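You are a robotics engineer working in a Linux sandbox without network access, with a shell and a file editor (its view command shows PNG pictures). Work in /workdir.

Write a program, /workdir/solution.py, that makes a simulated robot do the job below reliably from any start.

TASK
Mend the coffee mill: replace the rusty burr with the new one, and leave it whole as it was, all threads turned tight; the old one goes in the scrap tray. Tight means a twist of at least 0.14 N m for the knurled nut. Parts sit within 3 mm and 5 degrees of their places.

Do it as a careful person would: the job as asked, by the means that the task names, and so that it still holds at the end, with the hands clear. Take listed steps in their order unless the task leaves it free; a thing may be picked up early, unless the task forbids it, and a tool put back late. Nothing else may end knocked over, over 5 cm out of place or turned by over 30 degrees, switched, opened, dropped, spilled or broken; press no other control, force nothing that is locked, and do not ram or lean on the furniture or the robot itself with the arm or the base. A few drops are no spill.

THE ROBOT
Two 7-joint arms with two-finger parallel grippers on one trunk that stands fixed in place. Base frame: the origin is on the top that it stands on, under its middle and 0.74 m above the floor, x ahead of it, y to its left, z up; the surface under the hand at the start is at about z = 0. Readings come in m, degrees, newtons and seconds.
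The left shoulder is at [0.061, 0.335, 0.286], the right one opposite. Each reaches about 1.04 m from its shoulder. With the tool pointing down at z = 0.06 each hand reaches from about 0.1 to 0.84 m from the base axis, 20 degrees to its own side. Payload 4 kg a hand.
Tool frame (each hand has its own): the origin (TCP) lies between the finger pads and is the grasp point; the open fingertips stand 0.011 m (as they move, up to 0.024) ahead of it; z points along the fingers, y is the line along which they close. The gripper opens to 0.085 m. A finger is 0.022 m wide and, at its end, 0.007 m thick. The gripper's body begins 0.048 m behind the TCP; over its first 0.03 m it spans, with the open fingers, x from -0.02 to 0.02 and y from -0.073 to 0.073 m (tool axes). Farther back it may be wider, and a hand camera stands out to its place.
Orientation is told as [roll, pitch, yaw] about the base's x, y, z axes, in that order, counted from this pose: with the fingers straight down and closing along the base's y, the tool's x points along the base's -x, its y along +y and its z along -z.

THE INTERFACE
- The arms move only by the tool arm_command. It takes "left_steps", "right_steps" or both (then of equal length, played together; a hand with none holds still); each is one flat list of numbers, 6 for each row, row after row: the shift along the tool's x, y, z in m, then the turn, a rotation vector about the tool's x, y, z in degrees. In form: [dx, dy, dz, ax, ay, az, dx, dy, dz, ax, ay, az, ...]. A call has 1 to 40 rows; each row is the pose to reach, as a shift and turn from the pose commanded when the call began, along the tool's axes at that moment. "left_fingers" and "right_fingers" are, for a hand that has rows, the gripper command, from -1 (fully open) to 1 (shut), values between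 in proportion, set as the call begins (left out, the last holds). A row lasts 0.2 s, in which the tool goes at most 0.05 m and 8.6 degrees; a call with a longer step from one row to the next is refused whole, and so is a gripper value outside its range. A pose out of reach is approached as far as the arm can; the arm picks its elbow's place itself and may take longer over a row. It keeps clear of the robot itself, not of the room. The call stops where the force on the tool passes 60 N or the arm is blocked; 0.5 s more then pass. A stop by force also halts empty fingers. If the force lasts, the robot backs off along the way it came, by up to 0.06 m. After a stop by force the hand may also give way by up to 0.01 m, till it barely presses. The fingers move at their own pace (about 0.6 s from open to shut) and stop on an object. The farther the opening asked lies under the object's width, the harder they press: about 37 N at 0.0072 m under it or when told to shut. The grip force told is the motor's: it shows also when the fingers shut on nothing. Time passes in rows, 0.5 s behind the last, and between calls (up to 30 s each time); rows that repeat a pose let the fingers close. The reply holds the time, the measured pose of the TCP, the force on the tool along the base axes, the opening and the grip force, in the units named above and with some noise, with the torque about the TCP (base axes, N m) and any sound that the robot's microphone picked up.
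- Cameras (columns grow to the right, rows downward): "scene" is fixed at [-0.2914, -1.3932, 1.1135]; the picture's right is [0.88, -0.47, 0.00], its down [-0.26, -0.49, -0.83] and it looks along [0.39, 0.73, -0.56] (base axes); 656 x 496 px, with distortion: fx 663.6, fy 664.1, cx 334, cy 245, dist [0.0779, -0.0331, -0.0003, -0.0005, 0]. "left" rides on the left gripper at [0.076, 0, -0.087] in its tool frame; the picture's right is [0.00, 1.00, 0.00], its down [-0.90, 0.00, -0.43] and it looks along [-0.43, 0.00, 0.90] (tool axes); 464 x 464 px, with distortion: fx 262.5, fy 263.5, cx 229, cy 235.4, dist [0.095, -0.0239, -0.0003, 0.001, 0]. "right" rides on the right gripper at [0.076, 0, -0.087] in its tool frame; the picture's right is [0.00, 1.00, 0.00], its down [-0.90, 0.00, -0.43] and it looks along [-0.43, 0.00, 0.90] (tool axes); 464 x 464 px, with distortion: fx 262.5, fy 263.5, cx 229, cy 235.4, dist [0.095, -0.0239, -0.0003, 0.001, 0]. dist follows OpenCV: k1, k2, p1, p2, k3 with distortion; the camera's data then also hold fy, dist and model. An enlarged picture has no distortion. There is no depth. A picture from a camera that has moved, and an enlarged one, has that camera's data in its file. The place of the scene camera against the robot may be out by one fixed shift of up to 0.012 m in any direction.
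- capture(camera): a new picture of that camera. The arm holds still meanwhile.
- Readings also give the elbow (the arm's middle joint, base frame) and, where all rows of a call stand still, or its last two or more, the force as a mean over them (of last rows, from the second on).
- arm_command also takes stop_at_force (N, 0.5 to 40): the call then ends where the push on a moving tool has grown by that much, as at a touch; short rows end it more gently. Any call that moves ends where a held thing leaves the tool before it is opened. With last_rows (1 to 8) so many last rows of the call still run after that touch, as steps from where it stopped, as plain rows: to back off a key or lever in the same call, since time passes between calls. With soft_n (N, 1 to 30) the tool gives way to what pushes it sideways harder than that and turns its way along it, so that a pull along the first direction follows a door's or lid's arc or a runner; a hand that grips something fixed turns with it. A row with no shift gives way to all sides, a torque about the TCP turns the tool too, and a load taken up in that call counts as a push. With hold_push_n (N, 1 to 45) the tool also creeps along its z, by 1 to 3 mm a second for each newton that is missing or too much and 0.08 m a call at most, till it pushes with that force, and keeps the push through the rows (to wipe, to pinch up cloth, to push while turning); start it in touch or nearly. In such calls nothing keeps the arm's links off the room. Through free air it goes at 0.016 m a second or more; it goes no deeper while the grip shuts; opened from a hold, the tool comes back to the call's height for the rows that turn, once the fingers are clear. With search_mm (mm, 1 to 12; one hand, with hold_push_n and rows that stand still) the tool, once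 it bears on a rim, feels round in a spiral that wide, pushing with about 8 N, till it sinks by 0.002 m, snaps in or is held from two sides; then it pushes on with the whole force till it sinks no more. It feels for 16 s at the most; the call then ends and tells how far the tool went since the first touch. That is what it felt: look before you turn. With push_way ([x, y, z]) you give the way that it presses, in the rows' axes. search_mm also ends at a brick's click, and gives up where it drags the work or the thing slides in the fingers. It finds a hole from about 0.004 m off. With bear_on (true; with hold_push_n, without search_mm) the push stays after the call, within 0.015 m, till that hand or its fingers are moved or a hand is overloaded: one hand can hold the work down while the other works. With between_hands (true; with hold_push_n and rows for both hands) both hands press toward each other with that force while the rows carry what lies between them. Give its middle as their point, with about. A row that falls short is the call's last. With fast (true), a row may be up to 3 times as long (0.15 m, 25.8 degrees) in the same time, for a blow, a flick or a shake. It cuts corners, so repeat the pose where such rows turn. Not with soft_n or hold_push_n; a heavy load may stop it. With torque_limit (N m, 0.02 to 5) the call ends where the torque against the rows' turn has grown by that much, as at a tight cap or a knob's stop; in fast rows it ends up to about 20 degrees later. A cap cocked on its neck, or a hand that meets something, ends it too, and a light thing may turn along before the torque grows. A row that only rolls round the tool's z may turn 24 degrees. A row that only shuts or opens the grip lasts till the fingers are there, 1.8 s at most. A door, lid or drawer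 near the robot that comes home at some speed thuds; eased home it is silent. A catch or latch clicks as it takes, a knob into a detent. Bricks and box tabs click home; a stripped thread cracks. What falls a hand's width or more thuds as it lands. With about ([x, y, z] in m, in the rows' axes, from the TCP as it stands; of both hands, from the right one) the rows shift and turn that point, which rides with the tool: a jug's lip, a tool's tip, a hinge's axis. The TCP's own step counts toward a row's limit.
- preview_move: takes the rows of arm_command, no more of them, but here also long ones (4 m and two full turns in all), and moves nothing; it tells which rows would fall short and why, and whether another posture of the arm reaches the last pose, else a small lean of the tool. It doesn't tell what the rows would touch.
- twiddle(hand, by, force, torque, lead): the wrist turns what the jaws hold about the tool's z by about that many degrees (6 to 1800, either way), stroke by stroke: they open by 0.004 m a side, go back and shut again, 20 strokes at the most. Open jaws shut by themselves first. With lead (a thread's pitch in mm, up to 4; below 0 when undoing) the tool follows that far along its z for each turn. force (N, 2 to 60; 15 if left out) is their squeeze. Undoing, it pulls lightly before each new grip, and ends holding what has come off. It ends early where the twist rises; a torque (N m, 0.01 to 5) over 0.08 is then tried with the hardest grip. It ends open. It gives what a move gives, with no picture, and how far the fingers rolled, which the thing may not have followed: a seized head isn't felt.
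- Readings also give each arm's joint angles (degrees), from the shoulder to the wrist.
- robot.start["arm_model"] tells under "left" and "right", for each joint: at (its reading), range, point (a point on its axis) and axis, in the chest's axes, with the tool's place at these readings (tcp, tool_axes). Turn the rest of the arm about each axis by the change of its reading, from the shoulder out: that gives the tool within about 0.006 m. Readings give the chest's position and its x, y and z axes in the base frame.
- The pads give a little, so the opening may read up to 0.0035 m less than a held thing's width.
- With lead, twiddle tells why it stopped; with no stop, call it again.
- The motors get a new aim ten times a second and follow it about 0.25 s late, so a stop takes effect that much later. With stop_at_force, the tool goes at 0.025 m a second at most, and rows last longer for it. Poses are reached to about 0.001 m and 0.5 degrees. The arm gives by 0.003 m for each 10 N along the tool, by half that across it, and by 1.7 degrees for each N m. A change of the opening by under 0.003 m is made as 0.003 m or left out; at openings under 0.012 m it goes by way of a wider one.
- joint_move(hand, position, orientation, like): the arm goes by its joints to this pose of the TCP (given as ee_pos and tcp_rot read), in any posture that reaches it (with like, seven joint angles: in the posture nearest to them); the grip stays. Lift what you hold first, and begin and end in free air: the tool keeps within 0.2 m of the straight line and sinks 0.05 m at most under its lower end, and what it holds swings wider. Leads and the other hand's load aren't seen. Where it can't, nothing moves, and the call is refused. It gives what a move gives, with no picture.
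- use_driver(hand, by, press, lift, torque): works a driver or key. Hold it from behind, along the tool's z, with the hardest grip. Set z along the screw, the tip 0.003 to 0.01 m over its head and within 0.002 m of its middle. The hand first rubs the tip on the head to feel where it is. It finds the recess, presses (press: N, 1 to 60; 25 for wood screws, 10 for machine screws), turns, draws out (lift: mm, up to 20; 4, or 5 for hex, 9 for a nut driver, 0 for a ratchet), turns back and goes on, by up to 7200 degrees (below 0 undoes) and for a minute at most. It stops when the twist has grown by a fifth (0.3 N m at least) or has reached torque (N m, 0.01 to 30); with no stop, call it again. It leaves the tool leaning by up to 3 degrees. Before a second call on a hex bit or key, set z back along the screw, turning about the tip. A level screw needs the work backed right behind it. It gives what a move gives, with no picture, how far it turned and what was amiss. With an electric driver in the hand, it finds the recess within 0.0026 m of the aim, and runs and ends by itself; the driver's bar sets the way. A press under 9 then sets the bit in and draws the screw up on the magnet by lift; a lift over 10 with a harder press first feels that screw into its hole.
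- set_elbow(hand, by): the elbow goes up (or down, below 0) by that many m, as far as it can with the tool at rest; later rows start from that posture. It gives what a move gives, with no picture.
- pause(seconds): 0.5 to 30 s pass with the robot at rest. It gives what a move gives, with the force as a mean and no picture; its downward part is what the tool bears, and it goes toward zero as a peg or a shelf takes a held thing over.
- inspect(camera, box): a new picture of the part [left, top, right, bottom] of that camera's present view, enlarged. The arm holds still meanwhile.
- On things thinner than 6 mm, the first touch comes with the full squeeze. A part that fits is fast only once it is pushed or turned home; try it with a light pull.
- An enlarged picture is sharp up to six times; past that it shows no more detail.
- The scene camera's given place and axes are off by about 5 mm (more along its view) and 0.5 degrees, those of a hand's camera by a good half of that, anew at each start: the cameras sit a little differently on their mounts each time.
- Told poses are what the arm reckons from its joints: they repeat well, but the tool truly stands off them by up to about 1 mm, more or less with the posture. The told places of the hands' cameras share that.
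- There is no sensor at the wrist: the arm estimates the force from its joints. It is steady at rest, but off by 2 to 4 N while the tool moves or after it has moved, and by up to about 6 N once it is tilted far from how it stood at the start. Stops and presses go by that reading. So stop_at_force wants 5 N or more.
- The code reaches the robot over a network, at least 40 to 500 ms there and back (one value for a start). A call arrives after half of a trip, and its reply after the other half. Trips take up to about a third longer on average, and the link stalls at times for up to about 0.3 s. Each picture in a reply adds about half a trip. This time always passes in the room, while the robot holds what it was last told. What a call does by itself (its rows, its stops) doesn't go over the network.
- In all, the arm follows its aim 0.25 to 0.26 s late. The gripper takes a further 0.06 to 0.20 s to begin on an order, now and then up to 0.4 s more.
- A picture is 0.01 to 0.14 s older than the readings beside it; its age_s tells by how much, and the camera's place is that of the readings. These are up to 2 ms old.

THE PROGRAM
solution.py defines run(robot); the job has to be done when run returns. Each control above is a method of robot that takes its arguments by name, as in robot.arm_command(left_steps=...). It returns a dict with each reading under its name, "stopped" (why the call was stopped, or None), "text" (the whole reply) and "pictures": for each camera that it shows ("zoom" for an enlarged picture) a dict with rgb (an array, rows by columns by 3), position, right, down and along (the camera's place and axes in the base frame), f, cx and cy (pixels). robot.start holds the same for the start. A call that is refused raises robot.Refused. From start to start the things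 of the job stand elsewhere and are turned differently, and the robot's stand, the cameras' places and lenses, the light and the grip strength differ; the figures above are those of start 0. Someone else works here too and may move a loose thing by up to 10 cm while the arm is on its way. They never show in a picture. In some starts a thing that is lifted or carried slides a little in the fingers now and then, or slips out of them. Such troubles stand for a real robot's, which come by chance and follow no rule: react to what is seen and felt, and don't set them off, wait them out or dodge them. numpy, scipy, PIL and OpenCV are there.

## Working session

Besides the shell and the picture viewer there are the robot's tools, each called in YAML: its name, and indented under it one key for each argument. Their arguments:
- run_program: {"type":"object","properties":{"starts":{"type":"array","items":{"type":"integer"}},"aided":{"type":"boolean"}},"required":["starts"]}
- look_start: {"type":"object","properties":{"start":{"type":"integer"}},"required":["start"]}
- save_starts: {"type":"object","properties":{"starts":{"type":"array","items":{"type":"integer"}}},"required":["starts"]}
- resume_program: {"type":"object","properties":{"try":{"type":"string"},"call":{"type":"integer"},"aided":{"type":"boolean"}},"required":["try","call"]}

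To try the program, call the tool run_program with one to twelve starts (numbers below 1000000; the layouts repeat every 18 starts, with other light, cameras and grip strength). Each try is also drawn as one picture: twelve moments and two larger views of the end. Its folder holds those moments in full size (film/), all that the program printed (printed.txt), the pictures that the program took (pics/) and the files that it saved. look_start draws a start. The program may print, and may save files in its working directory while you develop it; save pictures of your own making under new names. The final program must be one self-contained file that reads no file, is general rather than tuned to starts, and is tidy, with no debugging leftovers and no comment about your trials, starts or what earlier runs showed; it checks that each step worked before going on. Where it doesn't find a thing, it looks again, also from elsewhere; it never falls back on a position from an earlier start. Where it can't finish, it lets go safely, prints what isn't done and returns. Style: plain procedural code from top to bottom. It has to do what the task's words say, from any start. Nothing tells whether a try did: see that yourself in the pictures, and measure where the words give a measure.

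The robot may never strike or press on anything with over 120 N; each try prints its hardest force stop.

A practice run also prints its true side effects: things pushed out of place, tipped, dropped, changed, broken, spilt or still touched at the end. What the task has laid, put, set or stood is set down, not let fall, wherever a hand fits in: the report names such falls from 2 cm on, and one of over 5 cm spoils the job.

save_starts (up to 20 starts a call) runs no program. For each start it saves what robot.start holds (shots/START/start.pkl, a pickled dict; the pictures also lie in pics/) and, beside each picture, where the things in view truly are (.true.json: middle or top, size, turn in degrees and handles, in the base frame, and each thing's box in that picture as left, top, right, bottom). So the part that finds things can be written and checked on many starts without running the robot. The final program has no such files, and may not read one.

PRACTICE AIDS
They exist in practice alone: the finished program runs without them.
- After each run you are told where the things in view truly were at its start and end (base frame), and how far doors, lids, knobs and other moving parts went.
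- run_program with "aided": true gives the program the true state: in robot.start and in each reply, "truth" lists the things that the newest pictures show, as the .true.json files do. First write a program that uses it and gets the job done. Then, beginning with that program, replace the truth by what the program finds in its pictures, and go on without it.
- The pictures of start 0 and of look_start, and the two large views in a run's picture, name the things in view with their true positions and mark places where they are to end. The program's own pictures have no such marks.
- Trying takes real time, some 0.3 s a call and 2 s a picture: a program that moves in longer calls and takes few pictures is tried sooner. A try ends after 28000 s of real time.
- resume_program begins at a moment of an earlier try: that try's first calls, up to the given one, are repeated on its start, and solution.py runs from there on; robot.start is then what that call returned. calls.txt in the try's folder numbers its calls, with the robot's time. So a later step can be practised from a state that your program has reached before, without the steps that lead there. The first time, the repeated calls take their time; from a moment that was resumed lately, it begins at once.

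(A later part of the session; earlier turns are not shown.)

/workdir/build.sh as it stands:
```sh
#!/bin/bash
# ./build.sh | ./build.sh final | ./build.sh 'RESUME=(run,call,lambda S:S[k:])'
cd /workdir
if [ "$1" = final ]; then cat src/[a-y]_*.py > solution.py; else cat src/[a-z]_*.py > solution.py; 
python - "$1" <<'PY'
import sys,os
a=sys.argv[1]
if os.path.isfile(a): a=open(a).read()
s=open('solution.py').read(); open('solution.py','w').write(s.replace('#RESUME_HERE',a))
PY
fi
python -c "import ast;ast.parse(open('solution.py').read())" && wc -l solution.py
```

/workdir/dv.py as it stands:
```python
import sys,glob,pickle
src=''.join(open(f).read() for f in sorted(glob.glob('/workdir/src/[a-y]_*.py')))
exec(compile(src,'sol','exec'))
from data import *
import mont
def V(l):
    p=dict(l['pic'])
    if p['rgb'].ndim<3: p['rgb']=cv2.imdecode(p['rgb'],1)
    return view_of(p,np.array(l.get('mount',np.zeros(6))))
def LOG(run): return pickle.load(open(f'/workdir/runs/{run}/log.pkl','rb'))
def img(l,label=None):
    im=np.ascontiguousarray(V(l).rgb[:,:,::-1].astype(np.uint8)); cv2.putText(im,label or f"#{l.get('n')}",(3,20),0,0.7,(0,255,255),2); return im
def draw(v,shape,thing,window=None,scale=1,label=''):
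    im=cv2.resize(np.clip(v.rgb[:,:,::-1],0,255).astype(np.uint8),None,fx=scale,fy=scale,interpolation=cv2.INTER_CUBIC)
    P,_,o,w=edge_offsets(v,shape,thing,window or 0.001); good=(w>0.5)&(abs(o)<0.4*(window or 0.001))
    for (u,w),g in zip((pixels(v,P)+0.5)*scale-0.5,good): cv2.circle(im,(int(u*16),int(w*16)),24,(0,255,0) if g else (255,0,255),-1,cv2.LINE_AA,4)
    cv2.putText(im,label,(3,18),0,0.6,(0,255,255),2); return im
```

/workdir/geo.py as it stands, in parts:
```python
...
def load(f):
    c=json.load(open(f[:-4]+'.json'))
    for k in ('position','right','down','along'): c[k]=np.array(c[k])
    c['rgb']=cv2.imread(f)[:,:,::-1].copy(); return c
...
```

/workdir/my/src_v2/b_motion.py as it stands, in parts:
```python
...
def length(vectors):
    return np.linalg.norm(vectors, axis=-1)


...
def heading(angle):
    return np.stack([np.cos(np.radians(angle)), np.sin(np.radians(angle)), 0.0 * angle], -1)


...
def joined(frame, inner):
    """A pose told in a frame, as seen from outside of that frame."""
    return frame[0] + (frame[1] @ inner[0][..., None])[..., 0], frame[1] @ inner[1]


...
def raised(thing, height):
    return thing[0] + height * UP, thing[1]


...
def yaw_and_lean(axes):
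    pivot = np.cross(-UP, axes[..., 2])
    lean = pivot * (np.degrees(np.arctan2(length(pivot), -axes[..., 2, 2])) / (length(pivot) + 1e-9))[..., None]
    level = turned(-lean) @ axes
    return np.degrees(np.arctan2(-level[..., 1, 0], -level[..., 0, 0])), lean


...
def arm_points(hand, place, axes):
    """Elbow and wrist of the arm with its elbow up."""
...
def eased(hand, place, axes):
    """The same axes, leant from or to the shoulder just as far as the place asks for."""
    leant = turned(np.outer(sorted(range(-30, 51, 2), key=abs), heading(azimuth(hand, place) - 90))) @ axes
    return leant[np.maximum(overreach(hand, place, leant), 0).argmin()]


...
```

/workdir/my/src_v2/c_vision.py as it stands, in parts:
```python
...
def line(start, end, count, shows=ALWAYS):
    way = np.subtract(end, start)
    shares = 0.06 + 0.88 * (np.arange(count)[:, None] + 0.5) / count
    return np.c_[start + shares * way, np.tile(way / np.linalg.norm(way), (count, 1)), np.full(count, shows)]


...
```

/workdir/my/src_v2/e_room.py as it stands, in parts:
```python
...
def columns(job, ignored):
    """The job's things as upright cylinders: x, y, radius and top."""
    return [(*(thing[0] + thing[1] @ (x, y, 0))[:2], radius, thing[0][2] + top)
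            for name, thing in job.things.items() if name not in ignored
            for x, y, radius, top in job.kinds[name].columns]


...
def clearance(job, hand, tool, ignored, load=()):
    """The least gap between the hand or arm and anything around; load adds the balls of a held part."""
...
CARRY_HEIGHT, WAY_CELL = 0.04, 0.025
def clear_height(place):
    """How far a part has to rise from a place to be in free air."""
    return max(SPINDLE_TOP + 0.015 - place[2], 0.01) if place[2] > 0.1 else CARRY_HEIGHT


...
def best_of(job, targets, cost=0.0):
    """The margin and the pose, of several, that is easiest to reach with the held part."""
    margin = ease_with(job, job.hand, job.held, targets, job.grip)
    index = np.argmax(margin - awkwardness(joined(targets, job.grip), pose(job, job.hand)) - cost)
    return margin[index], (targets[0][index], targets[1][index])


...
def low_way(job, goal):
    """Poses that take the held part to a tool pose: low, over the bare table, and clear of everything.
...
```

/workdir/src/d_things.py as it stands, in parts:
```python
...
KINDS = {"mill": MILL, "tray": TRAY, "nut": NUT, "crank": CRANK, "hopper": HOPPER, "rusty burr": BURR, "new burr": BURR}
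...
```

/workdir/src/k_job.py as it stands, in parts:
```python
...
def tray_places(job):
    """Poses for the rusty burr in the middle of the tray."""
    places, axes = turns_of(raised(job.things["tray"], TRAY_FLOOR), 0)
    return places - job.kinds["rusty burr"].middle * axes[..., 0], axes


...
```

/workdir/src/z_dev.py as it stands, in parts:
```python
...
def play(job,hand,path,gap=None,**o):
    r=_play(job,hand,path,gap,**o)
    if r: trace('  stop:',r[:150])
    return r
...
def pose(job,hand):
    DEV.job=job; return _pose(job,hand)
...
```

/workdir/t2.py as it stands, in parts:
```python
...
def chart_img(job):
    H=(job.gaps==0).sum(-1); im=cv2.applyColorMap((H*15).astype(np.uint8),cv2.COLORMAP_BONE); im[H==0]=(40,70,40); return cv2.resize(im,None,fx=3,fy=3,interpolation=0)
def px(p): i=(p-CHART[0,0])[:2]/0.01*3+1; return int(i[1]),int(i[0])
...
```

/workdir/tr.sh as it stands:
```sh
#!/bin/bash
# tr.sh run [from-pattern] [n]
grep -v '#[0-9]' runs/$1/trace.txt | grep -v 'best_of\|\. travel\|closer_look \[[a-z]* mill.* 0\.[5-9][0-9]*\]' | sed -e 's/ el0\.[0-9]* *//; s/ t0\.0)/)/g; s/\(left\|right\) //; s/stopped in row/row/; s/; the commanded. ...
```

run_program:
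  starts: [4,6,8,9,10,11,13,14,15,16,17,23]
  aided: true

```text
start 4: the program ran to its end; ended at 640 s after 376 calls; force stops 0; side effects: none; picture: runs/028_start4/film.png
truly, at the start (base frame, m): coffee mill middle [0.161, 0.084, 0.103], turned -123.0 degrees; grounds drawer middle [0.146, 0.094, 0.044], turned -123.0 degrees; new burr middle [0.299, -0.022, 0.041], turned -102.0 degrees; copper hopper middle [0.161, 0.084, 0.144], turned -123.0 degrees; mill crank middle [0.138, 0.047, 0.201], turned -123.0 degrees; knurled nut middle [0.161, 0.084, 0.205], turned -123.0 degrees; rusty burr middle [0.161, 0.084, 0.154], turned -123.0 degrees; handmill scrap top [0.79, -0.03, 0.004], turned -10.0 degrees; leaflet middle [0.471, -0.127, 0.133], turned -90.0 degrees; stoneware weight middle [0.345, 0.353, 0.013], turned -90.0 degrees; screw lid middle [0.255, 0.425, 0.022], turned -90.0 degrees
truly, at the end (base frame, m): coffee mill middle [0.161, 0.085, 0.103], turned -123.0 degrees; grounds drawer middle [0.146, 0.094, 0.044], turned -123.0 degrees; new burr middle [0.161, 0.085, 0.154], turned -125.0 degrees; copper hopper middle [0.16, 0.085, 0.144], turned -125.0 degrees; mill crank middle [0.135, 0.05, 0.201], turned -126.0 degrees; knurled nut middle [0.161, 0.085, 0.205], turned 11.0 degrees; rusty burr middle [0.79, -0.029, 0.045], turned -161.0 degrees
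The mill is mended; its nut took a twist of 0.20 N m.

start 6: the program ran to its end; ended at 311 s after 137 calls; force stops 0; side effects: none; picture: runs/028_start6/film.png
truly, at the start (base frame, m): coffee mill middle [0.202, -0.056, 0.103], turned -93.0 degrees; grounds drawer middle [0.184, -0.055, 0.044], turned -93.0 degrees; new burr middle [0.196, 0.175, 0.041], turned 7.0 degrees; copper hopper middle [0.202, -0.056, 0.144], turned -93.0 degrees; mill crank middle [0.199, -0.1, 0.201], turned -93.0 degrees; knurled nut middle [0.202, -0.056, 0.205], turned -93.0 degrees; rusty burr middle [0.202, -0.056, 0.154], turned -93.0 degrees; handmill scrap top [0.79, -0.03, 0.004], turned -10.0 degrees; leaflet middle [0.566, -0.067, 0.133], turned -97.0 degrees
truly, at the end (base frame, m): coffee mill middle [0.202, -0.056, 0.103], turned -93.0 degrees; grounds drawer middle [0.184, -0.055, 0.044], turned -93.0 degrees; new burr middle [0.196, 0.175, 0.041], turned 7.0 degrees; copper hopper middle [0.202, -0.056, 0.144], turned -93.0 degrees; mill crank middle [0.199, -0.1, 0.199], turned -93.0 degrees; knurled nut middle [0.202, -0.056, 0.211], turned 160.0 degrees; rusty burr middle [0.202, -0.056, 0.154], turned -93.0 degrees; handmill scrap top [0.79, -0.03, 0.004], turned -10.0 degrees
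Stopped: the nut does not come off. Not done: take off the nut; take off the crank; take off the hopper; put the rusty burr in the scrap tray; put on the new burr; put on the hopper; put on the crank; put on the nut and turn it tight; check the mill; take the hand away.

start 8: the program ran to its end; ended at 407 s after 260 calls; force stops 0; side effects: none; picture: runs/028_start8/film.png
truly, at the start (base frame, m): coffee mill middle [0.183, -0.076, 0.103], turned -143.0 degrees; grounds drawer middle [0.172, -0.062, 0.044], turned -143.0 degrees; new burr middle [0.067, 0.101, 0.041], turned 81.0 degrees; copper hopper middle [0.183, -0.076, 0.144], turned -143.0 degrees; mill crank middle [0.147, -0.102, 0.201], turned -143.0 degrees; knurled nut middle [0.183, -0.076, 0.205], turned -143.0 degrees; rusty burr middle [0.183, -0.076, 0.154], turned -143.0 degrees; handmill scrap top [0.74, -0.08, 0.004], turned -10.0 degrees; leaflet middle [0.42, -0.152, 0.133], turned -82.0 degrees; stoneware weight middle [0.295, 0.303, 0.013], turned -90.0 degrees
truly, at the end (base frame, m): coffee mill middle [0.183, -0.076, 0.103], turned -143.0 degrees; grounds drawer middle [0.172, -0.062, 0.044], turned -143.0 degrees; new burr middle [0.067, 0.101, 0.041], turned 81.0 degrees; copper hopper middle [0.449, 0.179, 0.031], turned -119.0 degrees; mill crank middle [0.29, 0.16, 0.019], turned -140.0 degrees; knurled nut middle [0.17, 0.101, 0.009], turned 57.0 degrees; rusty burr middle [0.74, -0.079, 0.045], turned -163.0 degrees
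Stopped: the new burr could not be gripped. Not done: put on the new burr; put on the hopper; put on the crank; put on the nut and turn it tight; check the mill; take the hand away.

start 9: the program ran to its end; ended at 399 s after 241 calls; force stops 0; side effects: none; picture: runs/028_start9/film.png
truly, at the start (base frame, m): coffee mill middle [0.231, -0.046, 0.103], turned -133.0 degrees; grounds drawer middle [0.218, -0.034, 0.044], turned -133.0 degrees; new burr middle [0.128, 0.125, 0.041], turned -48.0 degrees; copper hopper middle [0.231, -0.046, 0.144], turned -133.0 degrees; mill crank middle [0.201, -0.078, 0.201], turned -133.0 degrees; knurled nut middle [0.231, -0.046, 0.205], turned -133.0 degrees; rusty burr middle [0.231, -0.046, 0.154], turned -133.0 degrees; leaflet middle [0.508, -0.171, 0.133], turned -89.0 degrees; stoneware weight middle [0.295, 0.303, 0.013], turned -90.0 degrees
truly, at the end (base frame, m): coffee mill middle [0.231, -0.046, 0.103], turned -133.0 degrees; grounds drawer middle [0.218, -0.034, 0.044], turned -133.0 degrees; new burr middle [0.365, 0.187, 0.041], turned -46.0 degrees; copper hopper middle [0.251, 0.16, 0.031], turned -140.0 degrees; mill crank middle [0.43, 0.16, 0.019], turned -120.0 degrees; knurled nut middle [0.33, 0.08, 0.009], turned 27.0 degrees
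Stopped: the new burr did not go on. Not done: put on the new burr; put on the hopper; put on the crank; put on the nut and turn it tight; check the mill; take the hand away.

start 10: the program ran to its end; ended at 352 s after 179 calls; force stops 1, the hardest at 71 N; side effects: none; picture: runs/028_start10/film.png
truly, at the start (base frame, m): coffee mill middle [0.243, -0.079, 0.103], turned -32.0 degrees; grounds drawer middle [0.234, -0.095, 0.044], turned -32.0 degrees; copper hopper middle [0.243, -0.079, 0.144], turned -32.0 degrees; mill crank middle [0.281, -0.103, 0.201], turned -32.0 degrees; knurled nut middle [0.243, -0.079, 0.205], turned -32.0 degrees; rusty burr middle [0.244, -0.079, 0.154], turned -32.0 degrees; handmill scrap top [0.79, -0.13, 0.004], turned -10.0 degrees; leaflet middle [0.579, -0.168, 0.133], turned -95.0 degrees; stoneware weight middle [0.345, 0.253, 0.013], turned -90.0 degrees; press grid middle [0.36, 0.34, 0.016], turned -90.0 degrees; screw lid middle [0.255, 0.325, 0.022], turned -90.0 degrees
truly, at the end (base frame, m): coffee mill middle [0.244, -0.08, 0.103], turned -32.0 degrees; copper hopper middle [0.389, -0.24, 0.031], turned -98.0 degrees; mill crank middle [0.41, 0.141, 0.019], turned -40.0 degrees; knurled nut middle [0.351, 0.038, 0.009], turned 148.0 degrees; rusty burr middle [0.41, -0.101, 0.041], turned 62.0 degrees; handmill scrap top [0.817, -0.145, 0.004], turned -20.0 degrees
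Stopped: the right hand did not get to [ 0.792 -0.128  0.112]: stopped in row 31 (right hand): the force on the tool passed its limit at 71 N (the readings are from after the stop); the commanded pose is now the measured one. Not done: put the rusty burr in the scrap tray; put on the new burr; put on the hopper; put on the crank; put on the nut and turn it tight; check the mill; take the hand away.

start 11: the program ran to its end; ended at 408 s after 259 calls; force stops 0; side effects: none; picture: runs/028_start11/film.png
truly, at the start (base frame, m): coffee mill middle [0.643, 0.433, 0.103], turned 144.0 degrees; grounds drawer middle [0.654, 0.447, 0.044], turned 144.0 degrees; new burr middle [0.812, 0.235, 0.041], turned -164.0 degrees; copper hopper middle [0.643, 0.433, 0.144], turned 144.0 degrees; mill crank middle [0.608, 0.459, 0.201], turned 144.0 degrees; knurled nut middle [0.643, 0.433, 0.205], turned 144.0 degrees; rusty burr middle [0.643, 0.433, 0.154], turned 144.0 degrees; handmill scrap top [0.233, 0.064, 0.004], turned -145.0 degrees; leaflet middle [0.32, 0.353, 0.133], turned 140.0 degrees; scrap tray middle [0.233, 0.064, 0.014], turned -145.0 degrees; orange t-shirt middle [0.512, -0.168, 0.036], its own corners (two of the hem, then the upper outer ends) [[0.459, -0.227, 0.005], [0.505, -0.171, 0.005], [0.616, -0.203, 0.005], [0.419, -0.153, 0.005]], the middle of its top edge [0.588, -0.125, 0.009], 20% lying open; enamel basin middle [0.516, -0.177, 0.04], turned -45.0 degrees
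truly, at the end (base frame, m): coffee mill middle [0.643, 0.433, 0.103], turned 144.0 degrees; grounds drawer middle [0.654, 0.447, 0.044], turned 144.0 degrees; new burr middle [0.748, 0.219, 0.041], turned -128.0 degrees; copper hopper middle [0.611, 0.64, 0.031], turned -160.0 degrees; mill crank middle [0.63, 0.221, 0.019], turned 120.0 degrees; knurled nut middle [0.51, 0.56, 0.009], turned 35.0 degrees; rusty burr middle [0.233, 0.063, 0.045], turned 136.0 degrees; handmill scrap top [0.233, 0.064, 0.004], turned -145.0 degrees
Stopped: the new burr did not go on. Not done: put on the new burr; put on the hopper; put on the crank; put on the nut and turn it tight; check the mill; take the hand away.

start 13: the program ran to its end; ended at 616 s after 411 calls; force stops 0; side effects: none; picture: runs/028_start13/film.png
truly, at the start (base frame, m): coffee mill middle [0.228, -0.067, 0.103], turned -92.0 degrees; grounds drawer middle [0.21, -0.066, 0.044], turned -92.0 degrees; new burr middle [0.281, 0.076, 0.041], turned 91.0 degrees; copper hopper middle [0.228, -0.067, 0.144], turned -92.0 degrees; mill crank middle [0.226, -0.111, 0.201], turned -92.0 degrees; knurled nut middle [0.228, -0.067, 0.205], turned -92.0 degrees; rusty burr middle [0.228, -0.067, 0.154], turned -92.0 degrees; handmill scrap top [0.79, -0.13, 0.004], turned -10.0 degrees; leaflet middle [0.47, -0.254, 0.133], turned -82.0 degrees
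truly, at the end (base frame, m): coffee mill middle [0.228, -0.067, 0.103], turned -92.0 degrees; grounds drawer middle [0.21, -0.066, 0.044], turned -92.0 degrees; new burr middle [0.228, -0.067, 0.154], turned 88.0 degrees; copper hopper middle [0.229, -0.067, 0.144], turned -96.0 degrees; mill crank middle [0.225, -0.11, 0.201], turned -94.0 degrees; knurled nut middle [0.228, -0.067, 0.205], turned 155.0 degrees; rusty burr middle [0.79, -0.13, 0.045], turned -92.0 degrees
The mill is mended; its nut took a twist of 0.41 N m.

start 14: the program ran to its end; ended at 657 s after 441 calls; force stops 0; side effects: none; picture: runs/028_start14/film.png
truly, at the start (base frame, m): coffee mill middle [0.428, 0.258, 0.103], turned -141.0 degrees; grounds drawer middle [0.416, 0.272, 0.044], turned -141.0 degrees; new burr middle [0.623, 0.195, 0.041], turned -164.0 degrees; copper hopper middle [0.428, 0.258, 0.144], turned -141.0 degrees; mill crank middle [0.393, 0.231, 0.201], turned -141.0 degrees; knurled nut middle [0.428, 0.258, 0.205], turned -141.0 degrees; rusty burr middle [0.428, 0.258, 0.154], turned -141.0 degrees; leaflet middle [0.304, -0.142, 0.133], turned 179.0 degrees
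truly, at the end (base frame, m): coffee mill middle [0.428, 0.258, 0.103], turned -141.0 degrees; grounds drawer middle [0.416, 0.272, 0.044], turned -141.0 degrees; new burr middle [0.428, 0.259, 0.154], turned -140.0 degrees; copper hopper middle [0.429, 0.258, 0.144], turned -141.0 degrees; mill crank middle [0.394, 0.232, 0.201], turned -142.0 degrees; knurled nut middle [0.428, 0.258, 0.205], turned -16.0 degrees; rusty burr middle [0.312, -0.365, 0.045], turned -176.0 degrees; handmill scrap top [0.31, -0.365, 0.004], turned -103.0 degrees
The mill is mended; its nut took a twist of 0.21 N m.

start 15: the program ran to its end; ended at 652 s after 288 calls; force stops 0; side effects: none; picture: runs/028_start15/film.png
truly, at the start (base frame, m): coffee mill middle [0.167, -0.009, 0.103], turned -126.0 degrees; grounds drawer middle [0.153, 0.001, 0.044], turned -126.0 degrees; new burr middle [0.324, 0.115, 0.041], turned -56.0 degrees; copper hopper middle [0.167, -0.009, 0.144], turned -126.0 degrees; mill crank middle [0.142, -0.045, 0.201], turned -126.0 degrees; knurled nut middle [0.167, -0.009, 0.205], turned -126.0 degrees; rusty burr middle [0.167, -0.009, 0.154], turned -126.0 degrees; handmill scrap top [0.79, -0.03, 0.004], turned -10.0 degrees; leaflet middle [0.44, -0.211, 0.133], turned -88.0 degrees
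truly, at the end (base frame, m): coffee mill middle [0.168, -0.008, 0.103], turned -126.0 degrees; grounds drawer middle [0.153, 0.003, 0.044], turned -126.0 degrees; mill crank middle [0.471, 0.121, 0.019], turned -120.0 degrees; knurled nut middle [0.131, 0.16, 0.009], turned 138.0 degrees; rusty burr middle [0.168, -0.008, 0.154], turned -35.0 degrees; handmill scrap top [0.79, -0.03, 0.004], turned -10.0 degrees
The nut has slipped away; looking for it.
  from P(169.0,-6.0,227.0 y-18.8 t0.2) mill P(166.4,-9.4,0.0 y-35.6 t0.0) t 242.5 since grip 10.3 call 101
  search nut upright P(166.3,-10.0,202.3 y-18.8 t0.0)  | true 167,-9 z[0.202, 0.22] y138.0 t0
The hopper has slipped away; looking for it.
  from P(251.5,130.6,65.3 y-138.0 t0.3) mill P(166.9,-9.1,0.0 y-35.4 t0.0) t 356.1 since grip 6.5 call 171
  search hopper upright P(253.6,173.9,0.0 y-138.0 t0.0)  | true 255,175 z[0.0, 0.063] y-148.0 t0
The rusty burr has slipped away; looking for it.
  from P(267.0,-14.5,159.6 y-127.6 t0.1) mill P(166.9,-9.3,0.0 y-35.6 t0.0) t 397.2 since grip 5.8 call 196
  search rusty burr upright P(267.0,-14.5,159.6 y-127.6 t0.1)  | true 168,-8 z[0.113, 0.195] y-35.0 t0
Stopped: the rusty burr is nowhere to be seen. Not done: put the rusty burr in the scrap tray; put on the new burr; put on the hopper; put on the crank; put on the nut and turn it tight; check the mill; take the hand away.

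start 16: the program ran to its end; ended at 530 s after 294 calls; force stops 0; side effects: none; picture: runs/028_start16/film.png
truly, at the start (base frame, m): coffee mill middle [0.136, -0.145, 0.103], turned -56.0 degrees; new burr middle [0.325, -0.099, 0.041], turned -65.0 degrees; copper hopper middle [0.136, -0.145, 0.144], turned -56.0 degrees; mill crank middle [0.161, -0.182, 0.201], turned -56.0 degrees; knurled nut middle [0.136, -0.145, 0.205], turned -56.0 degrees; rusty burr middle [0.136, -0.145, 0.154], turned -56.0 degrees; leaflet middle [0.537, -0.294, 0.133], turned -76.0 degrees
truly, at the end (base frame, m): coffee mill middle [0.137, -0.145, 0.103], turned -56.0 degrees; new burr middle [0.137, -0.145, 0.154], turned -50.0 degrees; copper hopper middle [0.136, -0.145, 0.144], turned -52.0 degrees; mill crank middle [0.39, 0.02, 0.019], turned 0.0 degrees; knurled nut middle [0.25, -0.019, 0.009], turned -163.0 degrees
Stopped: the new burr is lost. Not done: put on the crank; put on the nut and turn it tight; check the mill; take the hand away.

start 17: the program ran to its end; ended at 826 s after 524 calls; force stops 0; side effects: none; picture: runs/028_start17/film.png
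truly, at the start (base frame, m): coffee mill middle [0.2, 0.031, 0.103], turned -106.0 degrees; grounds drawer middle [0.183, 0.036, 0.044], turned -106.0 degrees; new burr middle [0.361, 0.103, 0.041], turned -166.0 degrees; copper hopper middle [0.2, 0.031, 0.144], turned -106.0 degrees; mill crank middle [0.188, -0.011, 0.201], turned -106.0 degrees; knurled nut middle [0.2, 0.031, 0.205], turned -106.0 degrees; rusty burr middle [0.2, 0.031, 0.154], turned -106.0 degrees; handmill scrap top [0.79, -0.03, 0.004], turned -10.0 degrees; leaflet middle [0.499, -0.175, 0.133], turned -90.0 degrees
truly, at the end (base frame, m): coffee mill middle [0.2, 0.031, 0.103], turned -106.0 degrees; grounds drawer middle [0.183, 0.036, 0.044], turned -106.0 degrees; new burr middle [0.2, 0.031, 0.154], turned 165.0 degrees; copper hopper middle [0.201, 0.031, 0.144], turned -104.0 degrees; mill crank middle [0.188, -0.011, 0.201], turned -107.0 degrees; knurled nut middle [0.2, 0.031, 0.205], turned 52.0 degrees
The mill is mended; its nut took a twist of 0.26 N m.

start 23: the program ran to its end; ended at 625 s after 375 calls; force stops 0; side effects: none; picture: runs/028_start23/film.png
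truly, at the start (base frame, m): coffee mill middle [0.626, 0.467, 0.103], turned 153.0 degrees; grounds drawer middle [0.634, 0.483, 0.044], turned 153.0 degrees; new burr middle [0.791, 0.491, 0.041], turned 40.0 degrees; copper hopper middle [0.626, 0.467, 0.144], turned 153.0 degrees; mill crank middle [0.587, 0.487, 0.201], turned 153.0 degrees; knurled nut middle [0.626, 0.467, 0.205], turned 153.0 degrees; rusty burr middle [0.626, 0.467, 0.154], turned 153.0 degrees; handmill scrap top [0.233, 0.064, 0.004], turned -145.0 degrees; orange t-shirt middle [0.512, -0.168, 0.036], its own corners (two of the hem, then the upper outer ends) [[0.459, -0.227, 0.005], [0.505, -0.171, 0.005], [0.616, -0.203, 0.005], [0.419, -0.153, 0.005]], the middle of its top edge [0.588, -0.125, 0.009], 20% lying open; enamel basin middle [0.516, -0.177, 0.04], turned -45.0 degrees; leaflet middle [0.363, 0.237, 0.133], turned 140.0 degrees; red mailer left inner wall middle [0.387, -0.543, 0.002], turned to 0.0 degrees (shut 90.0, open 0.0)
truly, at the end (base frame, m): coffee mill middle [0.625, 0.467, 0.103], turned 153.0 degrees; grounds drawer middle [0.634, 0.483, 0.044], turned 153.0 degrees; new burr middle [0.626, 0.467, 0.154], turned 61.0 degrees; copper hopper middle [0.625, 0.467, 0.144], turned 154.0 degrees; mill crank middle [0.588, 0.489, 0.201], turned 150.0 degrees; knurled nut middle [0.625, 0.467, 0.205], turned 53.0 degrees
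truly, parts that move: red mailer left inner wall turns from 90 (shut) to 0 (open) degrees: 0 at the start, 0 to 0 on the way, 0 at the end
The mill is mended; its nut took a twist of 0.24 N m.
```

```bash
cd /workdir && echo 6; ./tr.sh 028_start6 "undo_nut" 60 | grep -v 'stroke\|closer' | cut -c1-150; echo 8;  ./tr.sh 028_start8 "STATE.*new burr" 16; echo 9; ./tr.sh 028_start9 "STATE.*new burr" 24;  echo 11; ./tr.sh 028_start11 "STATE.*new burr" 30
```

```text
6
> undo_nut []
  > grasp [nut]
    . lower [T(201.8,-54.6,222.0 y-112 l0.0)] -> 0.0005  t=89.5 r T(201.3,-54.1,222.5 y-112 l0.3) F[1.4, -0.2, -1.1] o0.046 g0.0
  < grasp  -> None  t=91.2 r T(202.2,-54.6,222.6 y-112 l0.2) F[3.3, -1.3, -0.9] o0.0275 g41.6
  . height_of [nut P(201.9,-54.2,209.3 y13.5 t0.3)] -> 0.2042   | true 201,-54 z[0.209, 0.227] y158.0 t1
  . lower [T(202.3,-55.7,228.2 y-7 l0.4)] -> 0.0001  t=219.1 r T(202.3,-56.1,228.3 y-7 l0.3) F[0.7, -0.6, 1.9] o0.0267 g40.8
  . height_of [nut P(202.0,-54.2,209.4 y13.2 t0.2)] -> 0.2047   | true 202,-54 z[0.208, 0.226] y160.0 t0
    stop: row 4 (hand): the force on the tool changed by as much as was asked
  . lower [T(201.8,-55.8,228.8 y-6 l0.3)] -> 0.0002  t=246.6 r T(201.8,-56.0,229.0 y-6 l0.4) F[0.6, -0.4, 0.5] o0.0272 g40.7
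  . height_of [nut P(201.9,-54.7,208.9 y13.5 t0.3)] -> 0.2045   | true 201,-55 z[0.208, 0.226] y160.0 t0
    stop: row 4 (hand): the force on the tool changed by as much as was asked
  . lower [T(202.3,-55.9,228.5 y-6 l0.3)] -> 0.0000  t=274.0 r T(202.3,-56.0,228.5 y-6 l0.3) F[-0.2, -0.4, 1.5] o0.0272 g40.8
  . height_of [nut P(202.5,-55.0,208.9 y13.2 t0.1)] -> 0.2036   | true 202,-55 z[0.208, 0.226] y160.0 t0
  . lower [T(202.1,-56.0,229.0 y-7 l0.1)] -> 0.0002  t=300.1 r T(202.2,-56.2,229.2 y-6 l0.1) F[0.4, 1.4, 0.0] o0.0272 g41.2
  ! undo_nut Unfinished('the nut does not come off')
cpu 4.683112863
8
STATE 188 ('put_back', ('new burr',))
> grasp [new burr [arr arr]]
    fit [P(183.8,-75.6,-0.0 y36.5) 0.7925] [ 0.  -0.  36.5] [ 2.1  0.  -1.4  0.   0.4  0.2]
  . calibrate [left] -> True   | true 183,-76 z[0.0, 0.206] y-143.0 t0
  . closer_look [new burr P(308.4,379.4,0.0 y44.3)] -> [P(309.5,385.1,0.0 y71.4) 0.3423]   | true 67,101 z[0.0, 0.082] y81.0 t0
  . closer_look [new burr P(308.4,309.4,0.0 y85.9)] -> [P(311.5,309.6,0.0 y17.5) 0.2998]   | true 67,101 z[0.0, 0.082] y81.0 t0
  . closer_look [new burr P(310.4,385.4,0.0 y15.6)] -> [P(309.3,385.1,0.0 y-0.6) 0.3615]   | true 67,101 z[0.0, 0.082] y81.0 t0
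  . closer_look [new burr P(324.4,383.4,0.0 y23.4)] -> [P(319.3,384.9,0.0 y72.3) 0.3631]   | true 67,101 z[0.0, 0.082] y81.0 t0
  . closer_look [new burr P(408.4,517.4,0.0 y0.0)] -> [P(410.1,517.4,0.0 y58.5) 0.2015]   | true 67,101 z[0.0, 0.082] y81.0 t0
  . closer_look [new burr P(319.3,384.9,0.0 y72.3)] -> [P(320.2,393.9,0.0 y98.2) 0.3447]   | true 67,101 z[0.0, 0.082] y81.0 t0
  . closer_look [new burr P(309.3,308.9,0.0 y85.9)] -> [P(312.6,309.6,0.0 y105.8) 0.2544]   | true 67,101 z[0.0, 0.082] y81.0 t0
  . closer_look [new burr P(311.3,384.9,0.0 y15.6)] -> [P(310.8,377.2,0.0 y95.6) 0.3477]   | true 67,101 z[0.0, 0.082] y81.0 t0
  . closer_look [new burr P(325.3,382.9,0.0 y23.4)] -> [P(333.9,386.3,0.0 y89.5) 0.3668]   | true 67,101 z[0.0, 0.082] y81.0 t0
  . closer_look [new burr P(295.3,308.9,0.0 y0.0)] -> [P(296.3,309.2,0.0 y94.3) 0.2129]   | true 67,101 z[0.0, 0.082] y81.0 t0
  . closer_look [new burr P(333.9,386.3,0.0 y89.5)] -> [P(329.5,393.3,0.0 y79.6) 0.3468]   | true 67,101 z[0.0, 0.082] y81.0 t0
  . closer_look [new burr P(307.9,306.3,0.0 y85.9)] -> [P(311.0,306.1,0.0 y96.7) 0.2926]   | true 67,101 z[0.0, 0.082] y81.0 t0
9
STATE 171 ('put_back', ('new burr',))
> grasp [new burr [arr arr]]
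  . closer_look [new burr P(129.1,123.9,0.0 y42.4)] -> [P(129.0,123.7,0.0 y43.0) 0.8246]   | true 128,125 z[0.0, 0.082] y-48.0 t0
  . closer_look [new burr P(129.0,123.7,0.0 y43.0)] -> [P(129.2,124.1,0.0 y41.9) 0.8335]   | true 128,125 z[0.0, 0.082] y-48.0 t0
  . lower [T(129.2,124.1,65.0 y-108 l0.0)] -> 0.0003  t=323.2 r T(128.7,123.7,65.3 y-108 l0.3) F[-1.5, -0.9, 0.3] o0.0373 g0.1
< grasp  -> None  t=324.4 r T(128.6,123.9,65.5 y-108 l0.3) F[-1.4, -0.1, 0.5] o0.0176 g38.4
  hold [P(-0.0,-1.0,-1.6 y0.3 t0.3) 0.7052]
. check_hold [] -> None   | true 129,124 z[0.0, 0.082] y-41.0 t0
> put_on [90 0.1130]
  . carry [P(232.4,-46.7,251.0 y47.4)] -> None  t=329.3 r T(231.7,-46.5,316.6 y-103 l0.4) F[-1.3, -1.5, -1.8] o0.0176 g38.9
    hold [P(0.4,-0.5,-0.3 y0.3 t0.1) 0.7053]
  . check_hold [] -> None   | true 232,-46 z[0.251, 0.333] y-36.0 t1
  . lower [T(231.8,-46.8,263.0 y-103 l0.0)] -> 0.0002  t=332.8 r T(231.8,-46.7,263.2 y-102 l0.2) F[-1.0, -0.7, -1.7] o0.0176 g38.6
    stop: row 8 (hand): the force on the tool changed by as much as was asked
    stop: row 2 (hand): the force on the tool changed by as much as was asked
  . lower [T(231.8,-46.8,177.0 y-103 l0.0)] -> 0.0595  t=336.1 r T(231.5,-46.7,236.5 y-102 l0.4) F[-2.6, 0.6, -1.3] o0.0176 g38.5
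  . carry [P(231.8,-46.8,251.0 y47.5)] -> None  t=338.9 r T(231.7,-46.0,316.7 y-103 l0.3) F[-1.4, -1.6, -1.2] o0.0176 g38.8
  . closer_look [mill P(231.8,-46.8,0.0 y-42.9)] -> [P(232.8,-42.6,0.0 y-39.9) 0.3326]   | true 231,-46 z[0.0, 0.206] y-133.0 t0
    hold [P(0.8,-0.3,-0.5 y0.2 t0.5) 0.7057]
  . check_hold [] -> None   | true 232,-46 z[0.25, 0.333] y-36.0 t1
  . lower [T(232.0,-46.4,263.0 y-103 l0.0)] -> -0.0006  t=343.0 r T(232.3,-46.6,262.4 y-103 l0.2) F[-4.7, 2.0, -0.5] o0.0176 g39.1
    stop: row 8 (hand): the force on the tool changed by as much as was asked
    stop: row 2 (hand): the force on the tool changed by as much as was asked
  . lower [T(232.0,-46.4,177.0 y-103 l0.0)] -> 0.0593  t=346.3 r T(231.8,-46.4,236.3 y-103 l0.2) F[-2.5, -0.8, -2.2] o0.0176 g38.4
11
STATE 171 ('put_back', ('new burr',))
> grasp [new burr [arr arr]]
  . closer_look [new burr P(812.5,235.2,0.0 y16.2)] -> [P(812.5,235.1,0.0 y15.9) 0.8421]   | true 812,235 z[0.0, 0.082] y-164.0 t0
  . closer_look [new burr P(812.5,235.1,0.0 y15.9)] -> [P(813.2,235.6,0.0 y16.0) 0.8442]   | true 812,235 z[0.0, 0.082] y-164.0 t0
  . lower [T(813.2,235.6,65.0 y-174 l32.0)] -> 0.0009  t=319.1 l T(814.3,235.5,65.9 y-174 l32.0) F[-0.9, -0.4, -0.1] o0.0372 g0.1
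< grasp  -> None  t=320.1 l T(814.3,235.8,65.3 y-174 l31.9) F[-0.5, -0.7, -1.5] o0.0182 g28.8
  hold [P(-0.9,0.1,-0.3 y-0.1 t0.2) 0.6898]
. check_hold [] -> None   | true 812,235 z[0.0, 0.082] y-164.0 t0
> put_on [90 0.1130]
  . carry [P(644.2,432.4,251.0 y54.5)] -> None  t=325.2 l T(643.2,433.1,315.5 y-136 l31.9) F[-0.3, -0.5, -2.1] o0.0182 g29.8
  . closer_look [mill P(644.2,432.4,0.0 y-36.3)] -> [P(644.2,433.0,0.0 y-36.2) 0.3671]   | true 643,433 z[0.0, 0.206] y144.0 t0
  . closer_look [mill P(644.2,432.4,0.0 y54.8)] -> [P(644.2,433.2,0.0 y-36.2) 0.3537]   | true 643,433 z[0.0, 0.206] y144.0 t0
  . closer_look [mill P(622.2,566.4,0.0 y33.7)] -> [P(623.1,566.8,0.0 y-55.0) 0.1590]   | true 643,433 z[0.0, 0.206] y144.0 t0
  . closer_look [mill P(576.2,510.4,0.0 y52.7)] -> [P(576.5,509.3,0.0 y-41.4) 0.2196]   | true 643,433 z[0.0, 0.206] y144.0 t0
  . closer_look [mill P(636.2,572.4,0.0 y84.4)] -> [P(639.0,572.2,0.0 y0.6) 0.1728]   | true 643,433 z[0.0, 0.206] y144.0 t0
    hold [P(-0.9,0.0,-1.3 y0.0 t0.1) 0.7521]
  . check_hold [] -> None   | true 642,431 z[0.25, 0.332] y-126.0 t0
  . lower [T(644.2,433.0,263.0 y-135 l32.0)] -> -0.0007  t=330.1 l T(644.1,432.9,262.3 y-136 l32.3) F[1.7, 1.6, -1.4] o0.0182 g28.6
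    stop: row 8 (hand): the force on the tool changed by as much as was asked
    stop: row 3 (hand): the force on the tool changed by as much as was asked
  . lower [T(644.2,433.0,177.0 y-135 l32.0)] -> 0.0589  t=333.5 l T(644.3,433.4,235.9 y-136 l32.1) F[0.8, -0.4, 1.6] o0.0182 g28.0
  . carry [P(644.2,433.0,251.0 y54.5)] -> None  t=336.6 l T(644.0,433.1,315.5 y-135 l31.8) F[1.5, -0.1, -2.0] o0.0182 g28.5
  . closer_look [mill P(644.2,433.0,0.0 y-36.2)] -> [P(644.2,433.2,0.0 y-36.2) 0.3680]   | true 643,433 z[0.0, 0.206] y144.0 t0
  . closer_look [mill P(644.2,433.0,0.0 y52.7)] -> [P(644.2,433.1,0.0 y-36.2) 0.3711]   | true 643,433 z[0.0, 0.206] y144.0 t0
  . closer_look [mill P(576.2,511.0,0.0 y48.5)] -> [P(576.7,509.2,0.0 y-41.6) 0.2114]   | true 643,433 z[0.0, 0.206] y144.0 t0
  . closer_look [mill P(622.2,567.0,0.0 y33.7)] -> [P(623.3,565.7,0.0 y-35.4) 0.1821]   | true 643,433 z[0.0, 0.206] y144.0 t0
  . closer_look [mill P(638.2,571.0,0.0 y0.0)] -> [P(630.9,563.6,0.0 y-10.4) 0.1577]   | true 643,433 z[0.0, 0.206] y144.0 t0
    hold [P(-0.3,-0.2,-1.5 y0.4 t0.7) 0.7107]
  . check_hold [] -> None   | true 643,431 z[0.25, 0.333] y-124.0 t1
  . lower [T(644.2,433.1,263.0 y-135 l32.0)] -> 0.0004  t=341.4 l T(644.8,433.8,263.4 y-135 l32.2) F[1.4, 0.1, -2.2] o0.0182 g28.7
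```

```bash
cd /workdir && echo 8; ./tr.sh 028_start8 "." 60 | grep 'identify\|new burr' | head -14| cut -c1-150; echo 10; grep -v '#[0-9]' runs/028_start10/trace.txt | awk '/STATE.*scrap/{f=1} f' | grep 'tray\|stop\|lower\|carry\|!' | cut -c1-200 | head; grep -n 'identify .tray' -A4 runs/028_start10/trace.txt | grep closer| cut -c1-170; echo 16; ./tr.sh 028_start16 "STATE.*put_back_crank" 30 | grep 'new burr'; tail -32 runs/028_start10/calls.txt | grep -v inspect | cut -c1-160 | head -20
```

```text
8
> identify [mill [0.185, -0.07, 0.0]]
< identify  -> True  t=60.9 r T(225.4,-89.0,340.3 y-25 l0.1) F[-1.0, 1.3, -1.2] o0.085 g0.0
> identify [new burr [0.295, 0.27, 0.0]]
  . closer_look [new burr P(295.0,270.0,0.0 y0.0)] -> [P(285.4,270.7,0.0 y-0.0) 0.1070]   | true 67,101 z[0.0, 0.082] y81.0 t0
  . closer_look [new burr P(297.0,302.0,0.0 y85.9)] -> [P(307.6,312.2,0.0 y38.5) 0.1444]   | true 67,101 z[0.0, 0.082] y81.0 t0
  . closer_look [new burr P(217.0,366.0,0.0 y85.9)] -> [P(215.5,363.1,0.0 y14.3) 0.2493]   | true 67,101 z[0.0, 0.082] y81.0 t0
  . closer_look [new burr P(195.0,382.0,0.0 y70.3)] -> [P(194.2,382.8,0.0 y40.5) 0.3377]   | true 67,101 z[0.0, 0.082] y81.0 t0
  . closer_look [new burr P(311.0,376.0,0.0 y39.1)] -> [P(308.4,379.4,0.0 y44.3) 0.3801]   | true 67,101 z[0.0, 0.082] y81.0 t0
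< identify  -> True  t=69.0 r T(278.1,227.6,339.9 y-111 l0.3) F[0.3, 0.8, -0.1] o0.085 g0.1
> identify [tray [0.74, -0.075, 0.0]]
< identify  -> True  t=75.5 r T(697.8,-91.0,340.9 y-159 l14.1) F[1.3, 0.3, -1.1] o0.085 g0.1
10
  . lower [T(244.9,-80.4,178.0 y-141 l16.0)] -> -0.0002  t=311.0 r T(245.7,-80.0,177.8 y-141 l16.1) F[-1.8, -1.3, 0.9] o0.0366 g0.1 el0.71 
  stop: stopped in row 31 (right hand): the force on the tool passed its limit at 71 N (the readings are from after the stop); the commanded pose is now the m
! carry Unfinished('the right hand did not get to [ 0.792 -0.128  0.112]: stopped in row 31 (right hand): the force on the tool passed its limit at 71 N (the readings are from after the stop); the com
  . carry [P(410.0,-100.0,40.0 y60.0 t0.0)] -> None  t=332.6 r T(409.5,-99.7,108.1 y-50 l14.5) F[0.2, -1.0, -2.6] o0.0178 g37.0 el0.64 
    stop: stopped in row 7 (right hand): the force on the tool changed by as much as was asked; the commanded pose now lies on the row's line, as far along as t
  . lower [T(408.1,-98.4,65.5 y-51 l16.7)] -> 0.0030  t=337.6 r T(408.3,-98.7,68.5 y-51 l16.7) F[-2.3, -0.4, 4.2] o0.0178 g36.6 el0.62 
45-  . closer_look [right tray P(790.0,-135.0,0.0 y0.0 t0.0)] -> [P(791.1,-129.7,0.0 y-9.8 t0.0) 0.8036]   | true 790,-130 zNone y-10.0 tNone
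16
    . closer_look [new burr P(137.1,-145.9,113.0 y40.7)] -> [P(136.9,-135.4,113.0 y32.4) 0.1207]   | true 137,-145 z[0.113, 0.195] y-50.0 t0
    . closer_look [new burr P(137.1,-145.9,113.0 y40.7)] -> [P(147.6,-146.2,113.0 y7.7) 0.1308]   | true 137,-145 z[0.113, 0.195] y-50.0 t0
    . closer_look [new burr P(137.1,-145.9,113.0 y40.7)] -> [P(136.8,-156.0,113.0 y8.9) 0.1201]   | true 137,-145 z[0.113, 0.195] y-50.0 t0
    . closer_look [new burr P(137.1,-145.9,113.0 y40.7)] -> [P(138.1,-134.0,113.0 y19.7) 0.1124]   | true 137,-145 z[0.113, 0.195] y-50.0 t0
    if not find(job, "new burr" if name == "crank" else "mill"):
<run_path>.Lost: new burr
148 297.7 s arm_command
149 299.2 s arm_command
151 301.7 s arm_command
152 303.7 s joint_move
153 304.6 s arm_command
154 304.8 s capture
157 306.9 s arm_command
160 308.5 s arm_command
161 311.0 s arm_command
162 312.1 s arm_command
164 315.4 s arm_command
165 322.5 s arm_command
166 324.6 s arm_command
167 330.6 s joint_move
168 332.6 s arm_command
170 334.2 s arm_command
171 336.6 s arm_command
172 337.6 s arm_command
173 339.4 s arm_command
174 340.8 s arm_command
```

View /workdir/runs/028_start10/film.png

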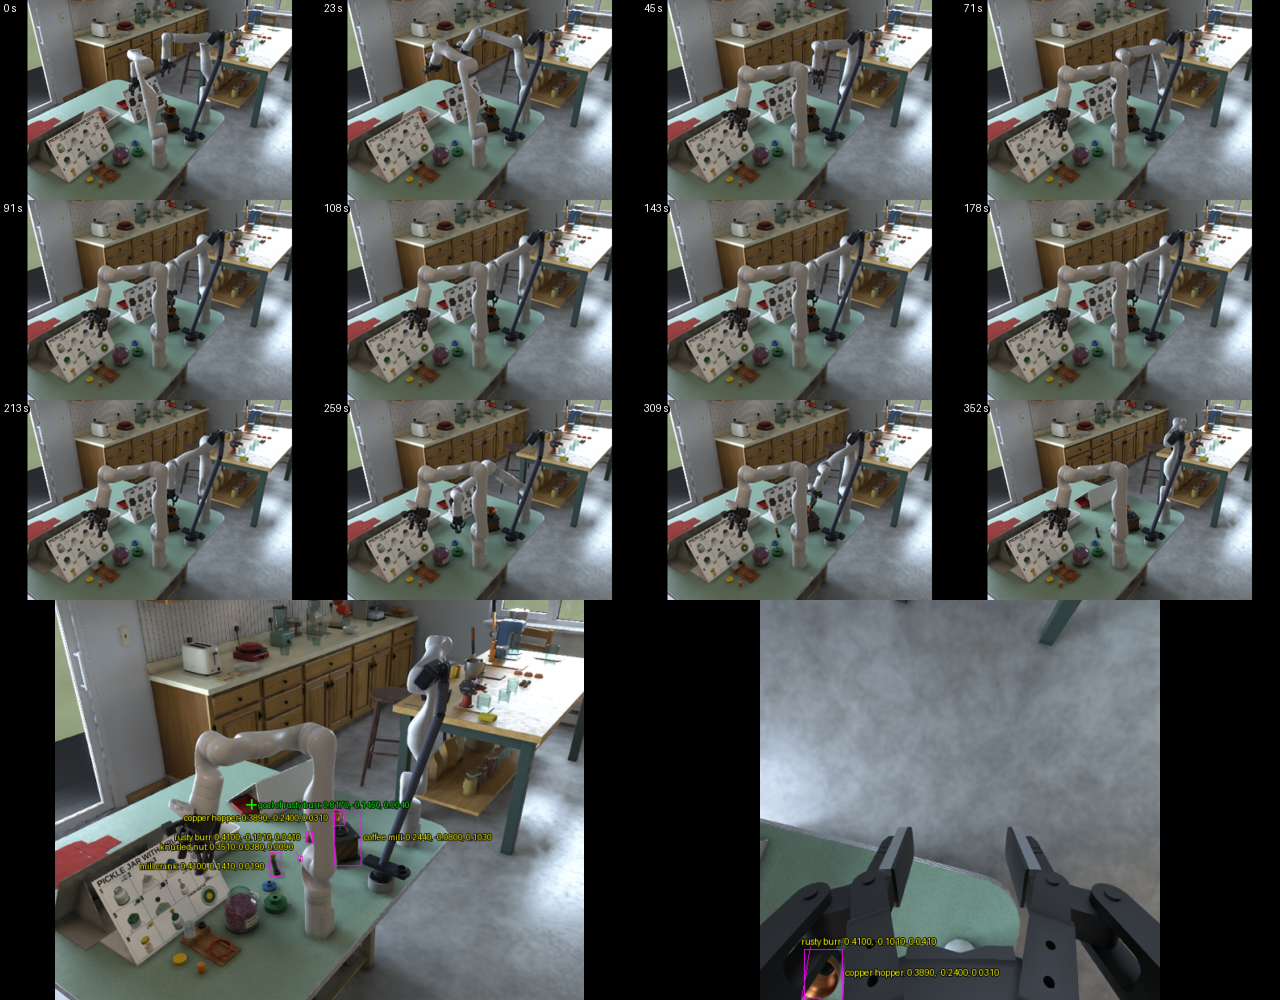

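```bash
cd /workdir && grep STATE runs/028_start10/trace.txt | tail -1; cat > t11.py <<'E'
from t2 import *
run,call=sys.argv[1:3]
job=SimpleNamespace(**pickle.load(open(f'runs/{run}/state_{call}.pkl','rb'))); job.kinds=dict(KINDS)
l=[l for l in LOG(run) if l['held']=='rusty burr'][0]
job.things=l['things']; job.grip=l['grip']; job.held='rusty burr'; job.hand=l['hand']; job.mounted.discard('rusty burr')
job.tool=raised(l['pose'],clear_height(job.things['rusty burr'][0]))
th=raised(best_of(job,tray_places(job))[1],CARRY_HEIGHT); place,axes=joined(th,job.grip); w=low_way(job,(place,eased(job.hand,place,axes)))
im=chart_img(job); im=cv2.resize(im,None,fx=2,fy=2,interpolation=0); P=lambda p:tuple(2*v for v in px(p))
for i,t in enumerate(w):
    e,wr=arm_points(job.hand,*t); cv2.circle(im,P(t[0]),3,(0,0,255),-1); cv2.circle(im,P(wr),2,(0,255,255),-1); cv2.circle(im,P(e),2,(255,0,255),-1)
    y,ln=yaw_and_lean(t[1]); print(i,np.round(t[0],3),round(y),round(length(ln)),np.round(wr,2),round(float(clearance(job,job.hand,t,{job.held})),3)) if i%2==0 else 0
for x,y,r,_ in columns(job,()): cv2.circle(im,P(np.array([x,y,0])),int(r*600),(255,255,255),1)
c=np.array([0.579,-0.168,0]); cv2.line(im,P(c+0.18*heading(-95.)),P(c-0.18*heading(-95.)),(0,255,0),1)
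cv2.imwrite('my/a.png',im[::-1,::-1][100:750,150:800])
E
python t11.py 028_start10 $(grep STATE runs/028_start10/trace.txt | tail -1 | cut -d' ' -f2); grep -A3 'carry Unf' runs/028_start10/trace.txt | cut -c1-100 | head -3; ls runs/028_start10/film
```

```text
STATE 150 ('scrap_rusty_burr', ())
0 [ 0.25  -0.054  0.276] -141 16 [ 0.18 -0.11  0.57] 0.05
2 [ 0.289 -0.005  0.23 ] -141 16 [ 0.22 -0.06  0.53] 0.053
4 [0.295 0.045 0.18 ] -141 16 [ 0.23 -0.01  0.48] 0.046
6 [0.32  0.095 0.13 ] -141 16 [0.25 0.04 0.43] 0.036
8 [0.37  0.145 0.105] -141 16 [0.3  0.09 0.4 ] 0.031
10 [0.42  0.17  0.105] -141 16 [0.35 0.12 0.4 ] 0.031
12 [0.47  0.17  0.111] -141 16 [0.4  0.12 0.41] 0.031
14 [0.514 0.17  0.155] -141 16 [0.45 0.12 0.45] 0.031
16 [0.525 0.165 0.205] -141 16 [0.46 0.11 0.5 ] 0.031
18 [0.55  0.145 0.255] -141 16 [0.48 0.09 0.55] 0.031
20 [0.595 0.12  0.299] -141 16 [0.53 0.07 0.6 ] 0.025
22 [0.645 0.071 0.305] -140 16 [0.58 0.02 0.6 ] 0.014
24 [0.695 0.04  0.28 ] -140 16 [ 0.63 -0.01  0.58] 0.014
26 [ 0.739 -0.005  0.23 ] -140 16 [ 0.67 -0.06  0.53] 0.021
28 [ 0.764 -0.055  0.18 ] -140 16 [ 0.7  -0.11  0.48] 0.028
30 [ 0.788 -0.104  0.131] -140 16 [ 0.72 -0.16  0.43] 0.041
! carry Unfinished('the right hand did not get to [ 0.792 -0.128  0.112]: stopped in row 31 (right h
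> park []
  . travel [right [0.408, -0.1, 0.108] arr] -> None  t=332.6 r T(409.5,-99.7,108.1 y-50 l14.5) F[0.2
00_0s.png
01_23s.png
02_45s.png
03_71s.png
04_91s.png
05_108s.png
06_143s.png
07_178s.png
08_213s.png
09_259s.png
10_309s.png
11_352s.png
```

View /workdir/my/a.png

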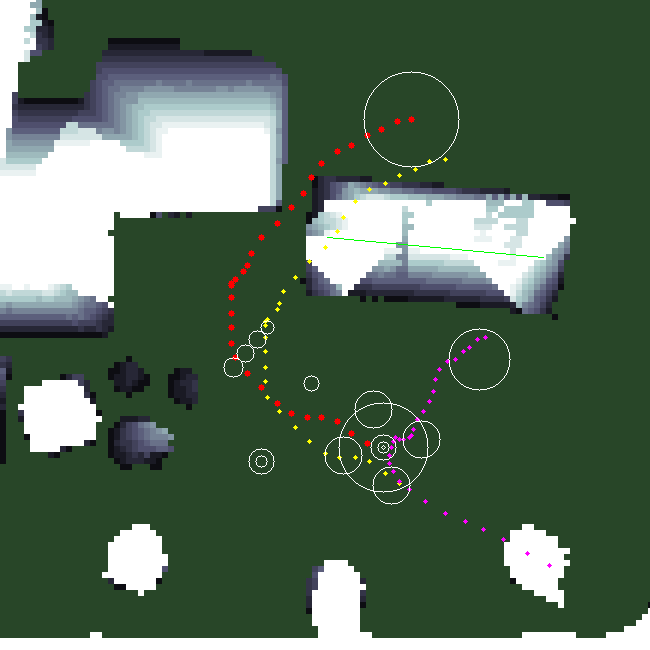

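```bash
cd /workdir && cat > my/exp3.py <<'E'
def show(job):
    l=[l for l in pickle.load(open('/workdir/runs/028_start10/log.pkl','rb')) if l['held']=='rusty burr'][0]
    job.things=l['things']; job.grip=l['grip']; job.held='rusty burr'; job.mounted.discard('rusty burr'); h=job.hand
    th=raised(best_of(job,tray_places(job))[1],CARRY_HEIGHT); place,axes=joined(th,job.grip); w=low_way(job,(place,eased(job.hand,place,axes)))
    for i in list(range(0,len(w),3)):
        s=play(job,h,w[i:i+3]); r=job.reply
        print(i,r[h+'_ee_pos'],r[h+'_elbow'],np.round(arm_points(h,*pose(job,h))[0],2),r[h+'_joint angles'],r[h+'_contact_force'],bool(s))
        if i>=21: job.robot.r.capture(camera='scene')
        if s: break
RESUME=('runs/028_start10',150,lambda S:[('a',show)])
E
./build.sh my/exp3.py
```

```text
1628 solution.py
```

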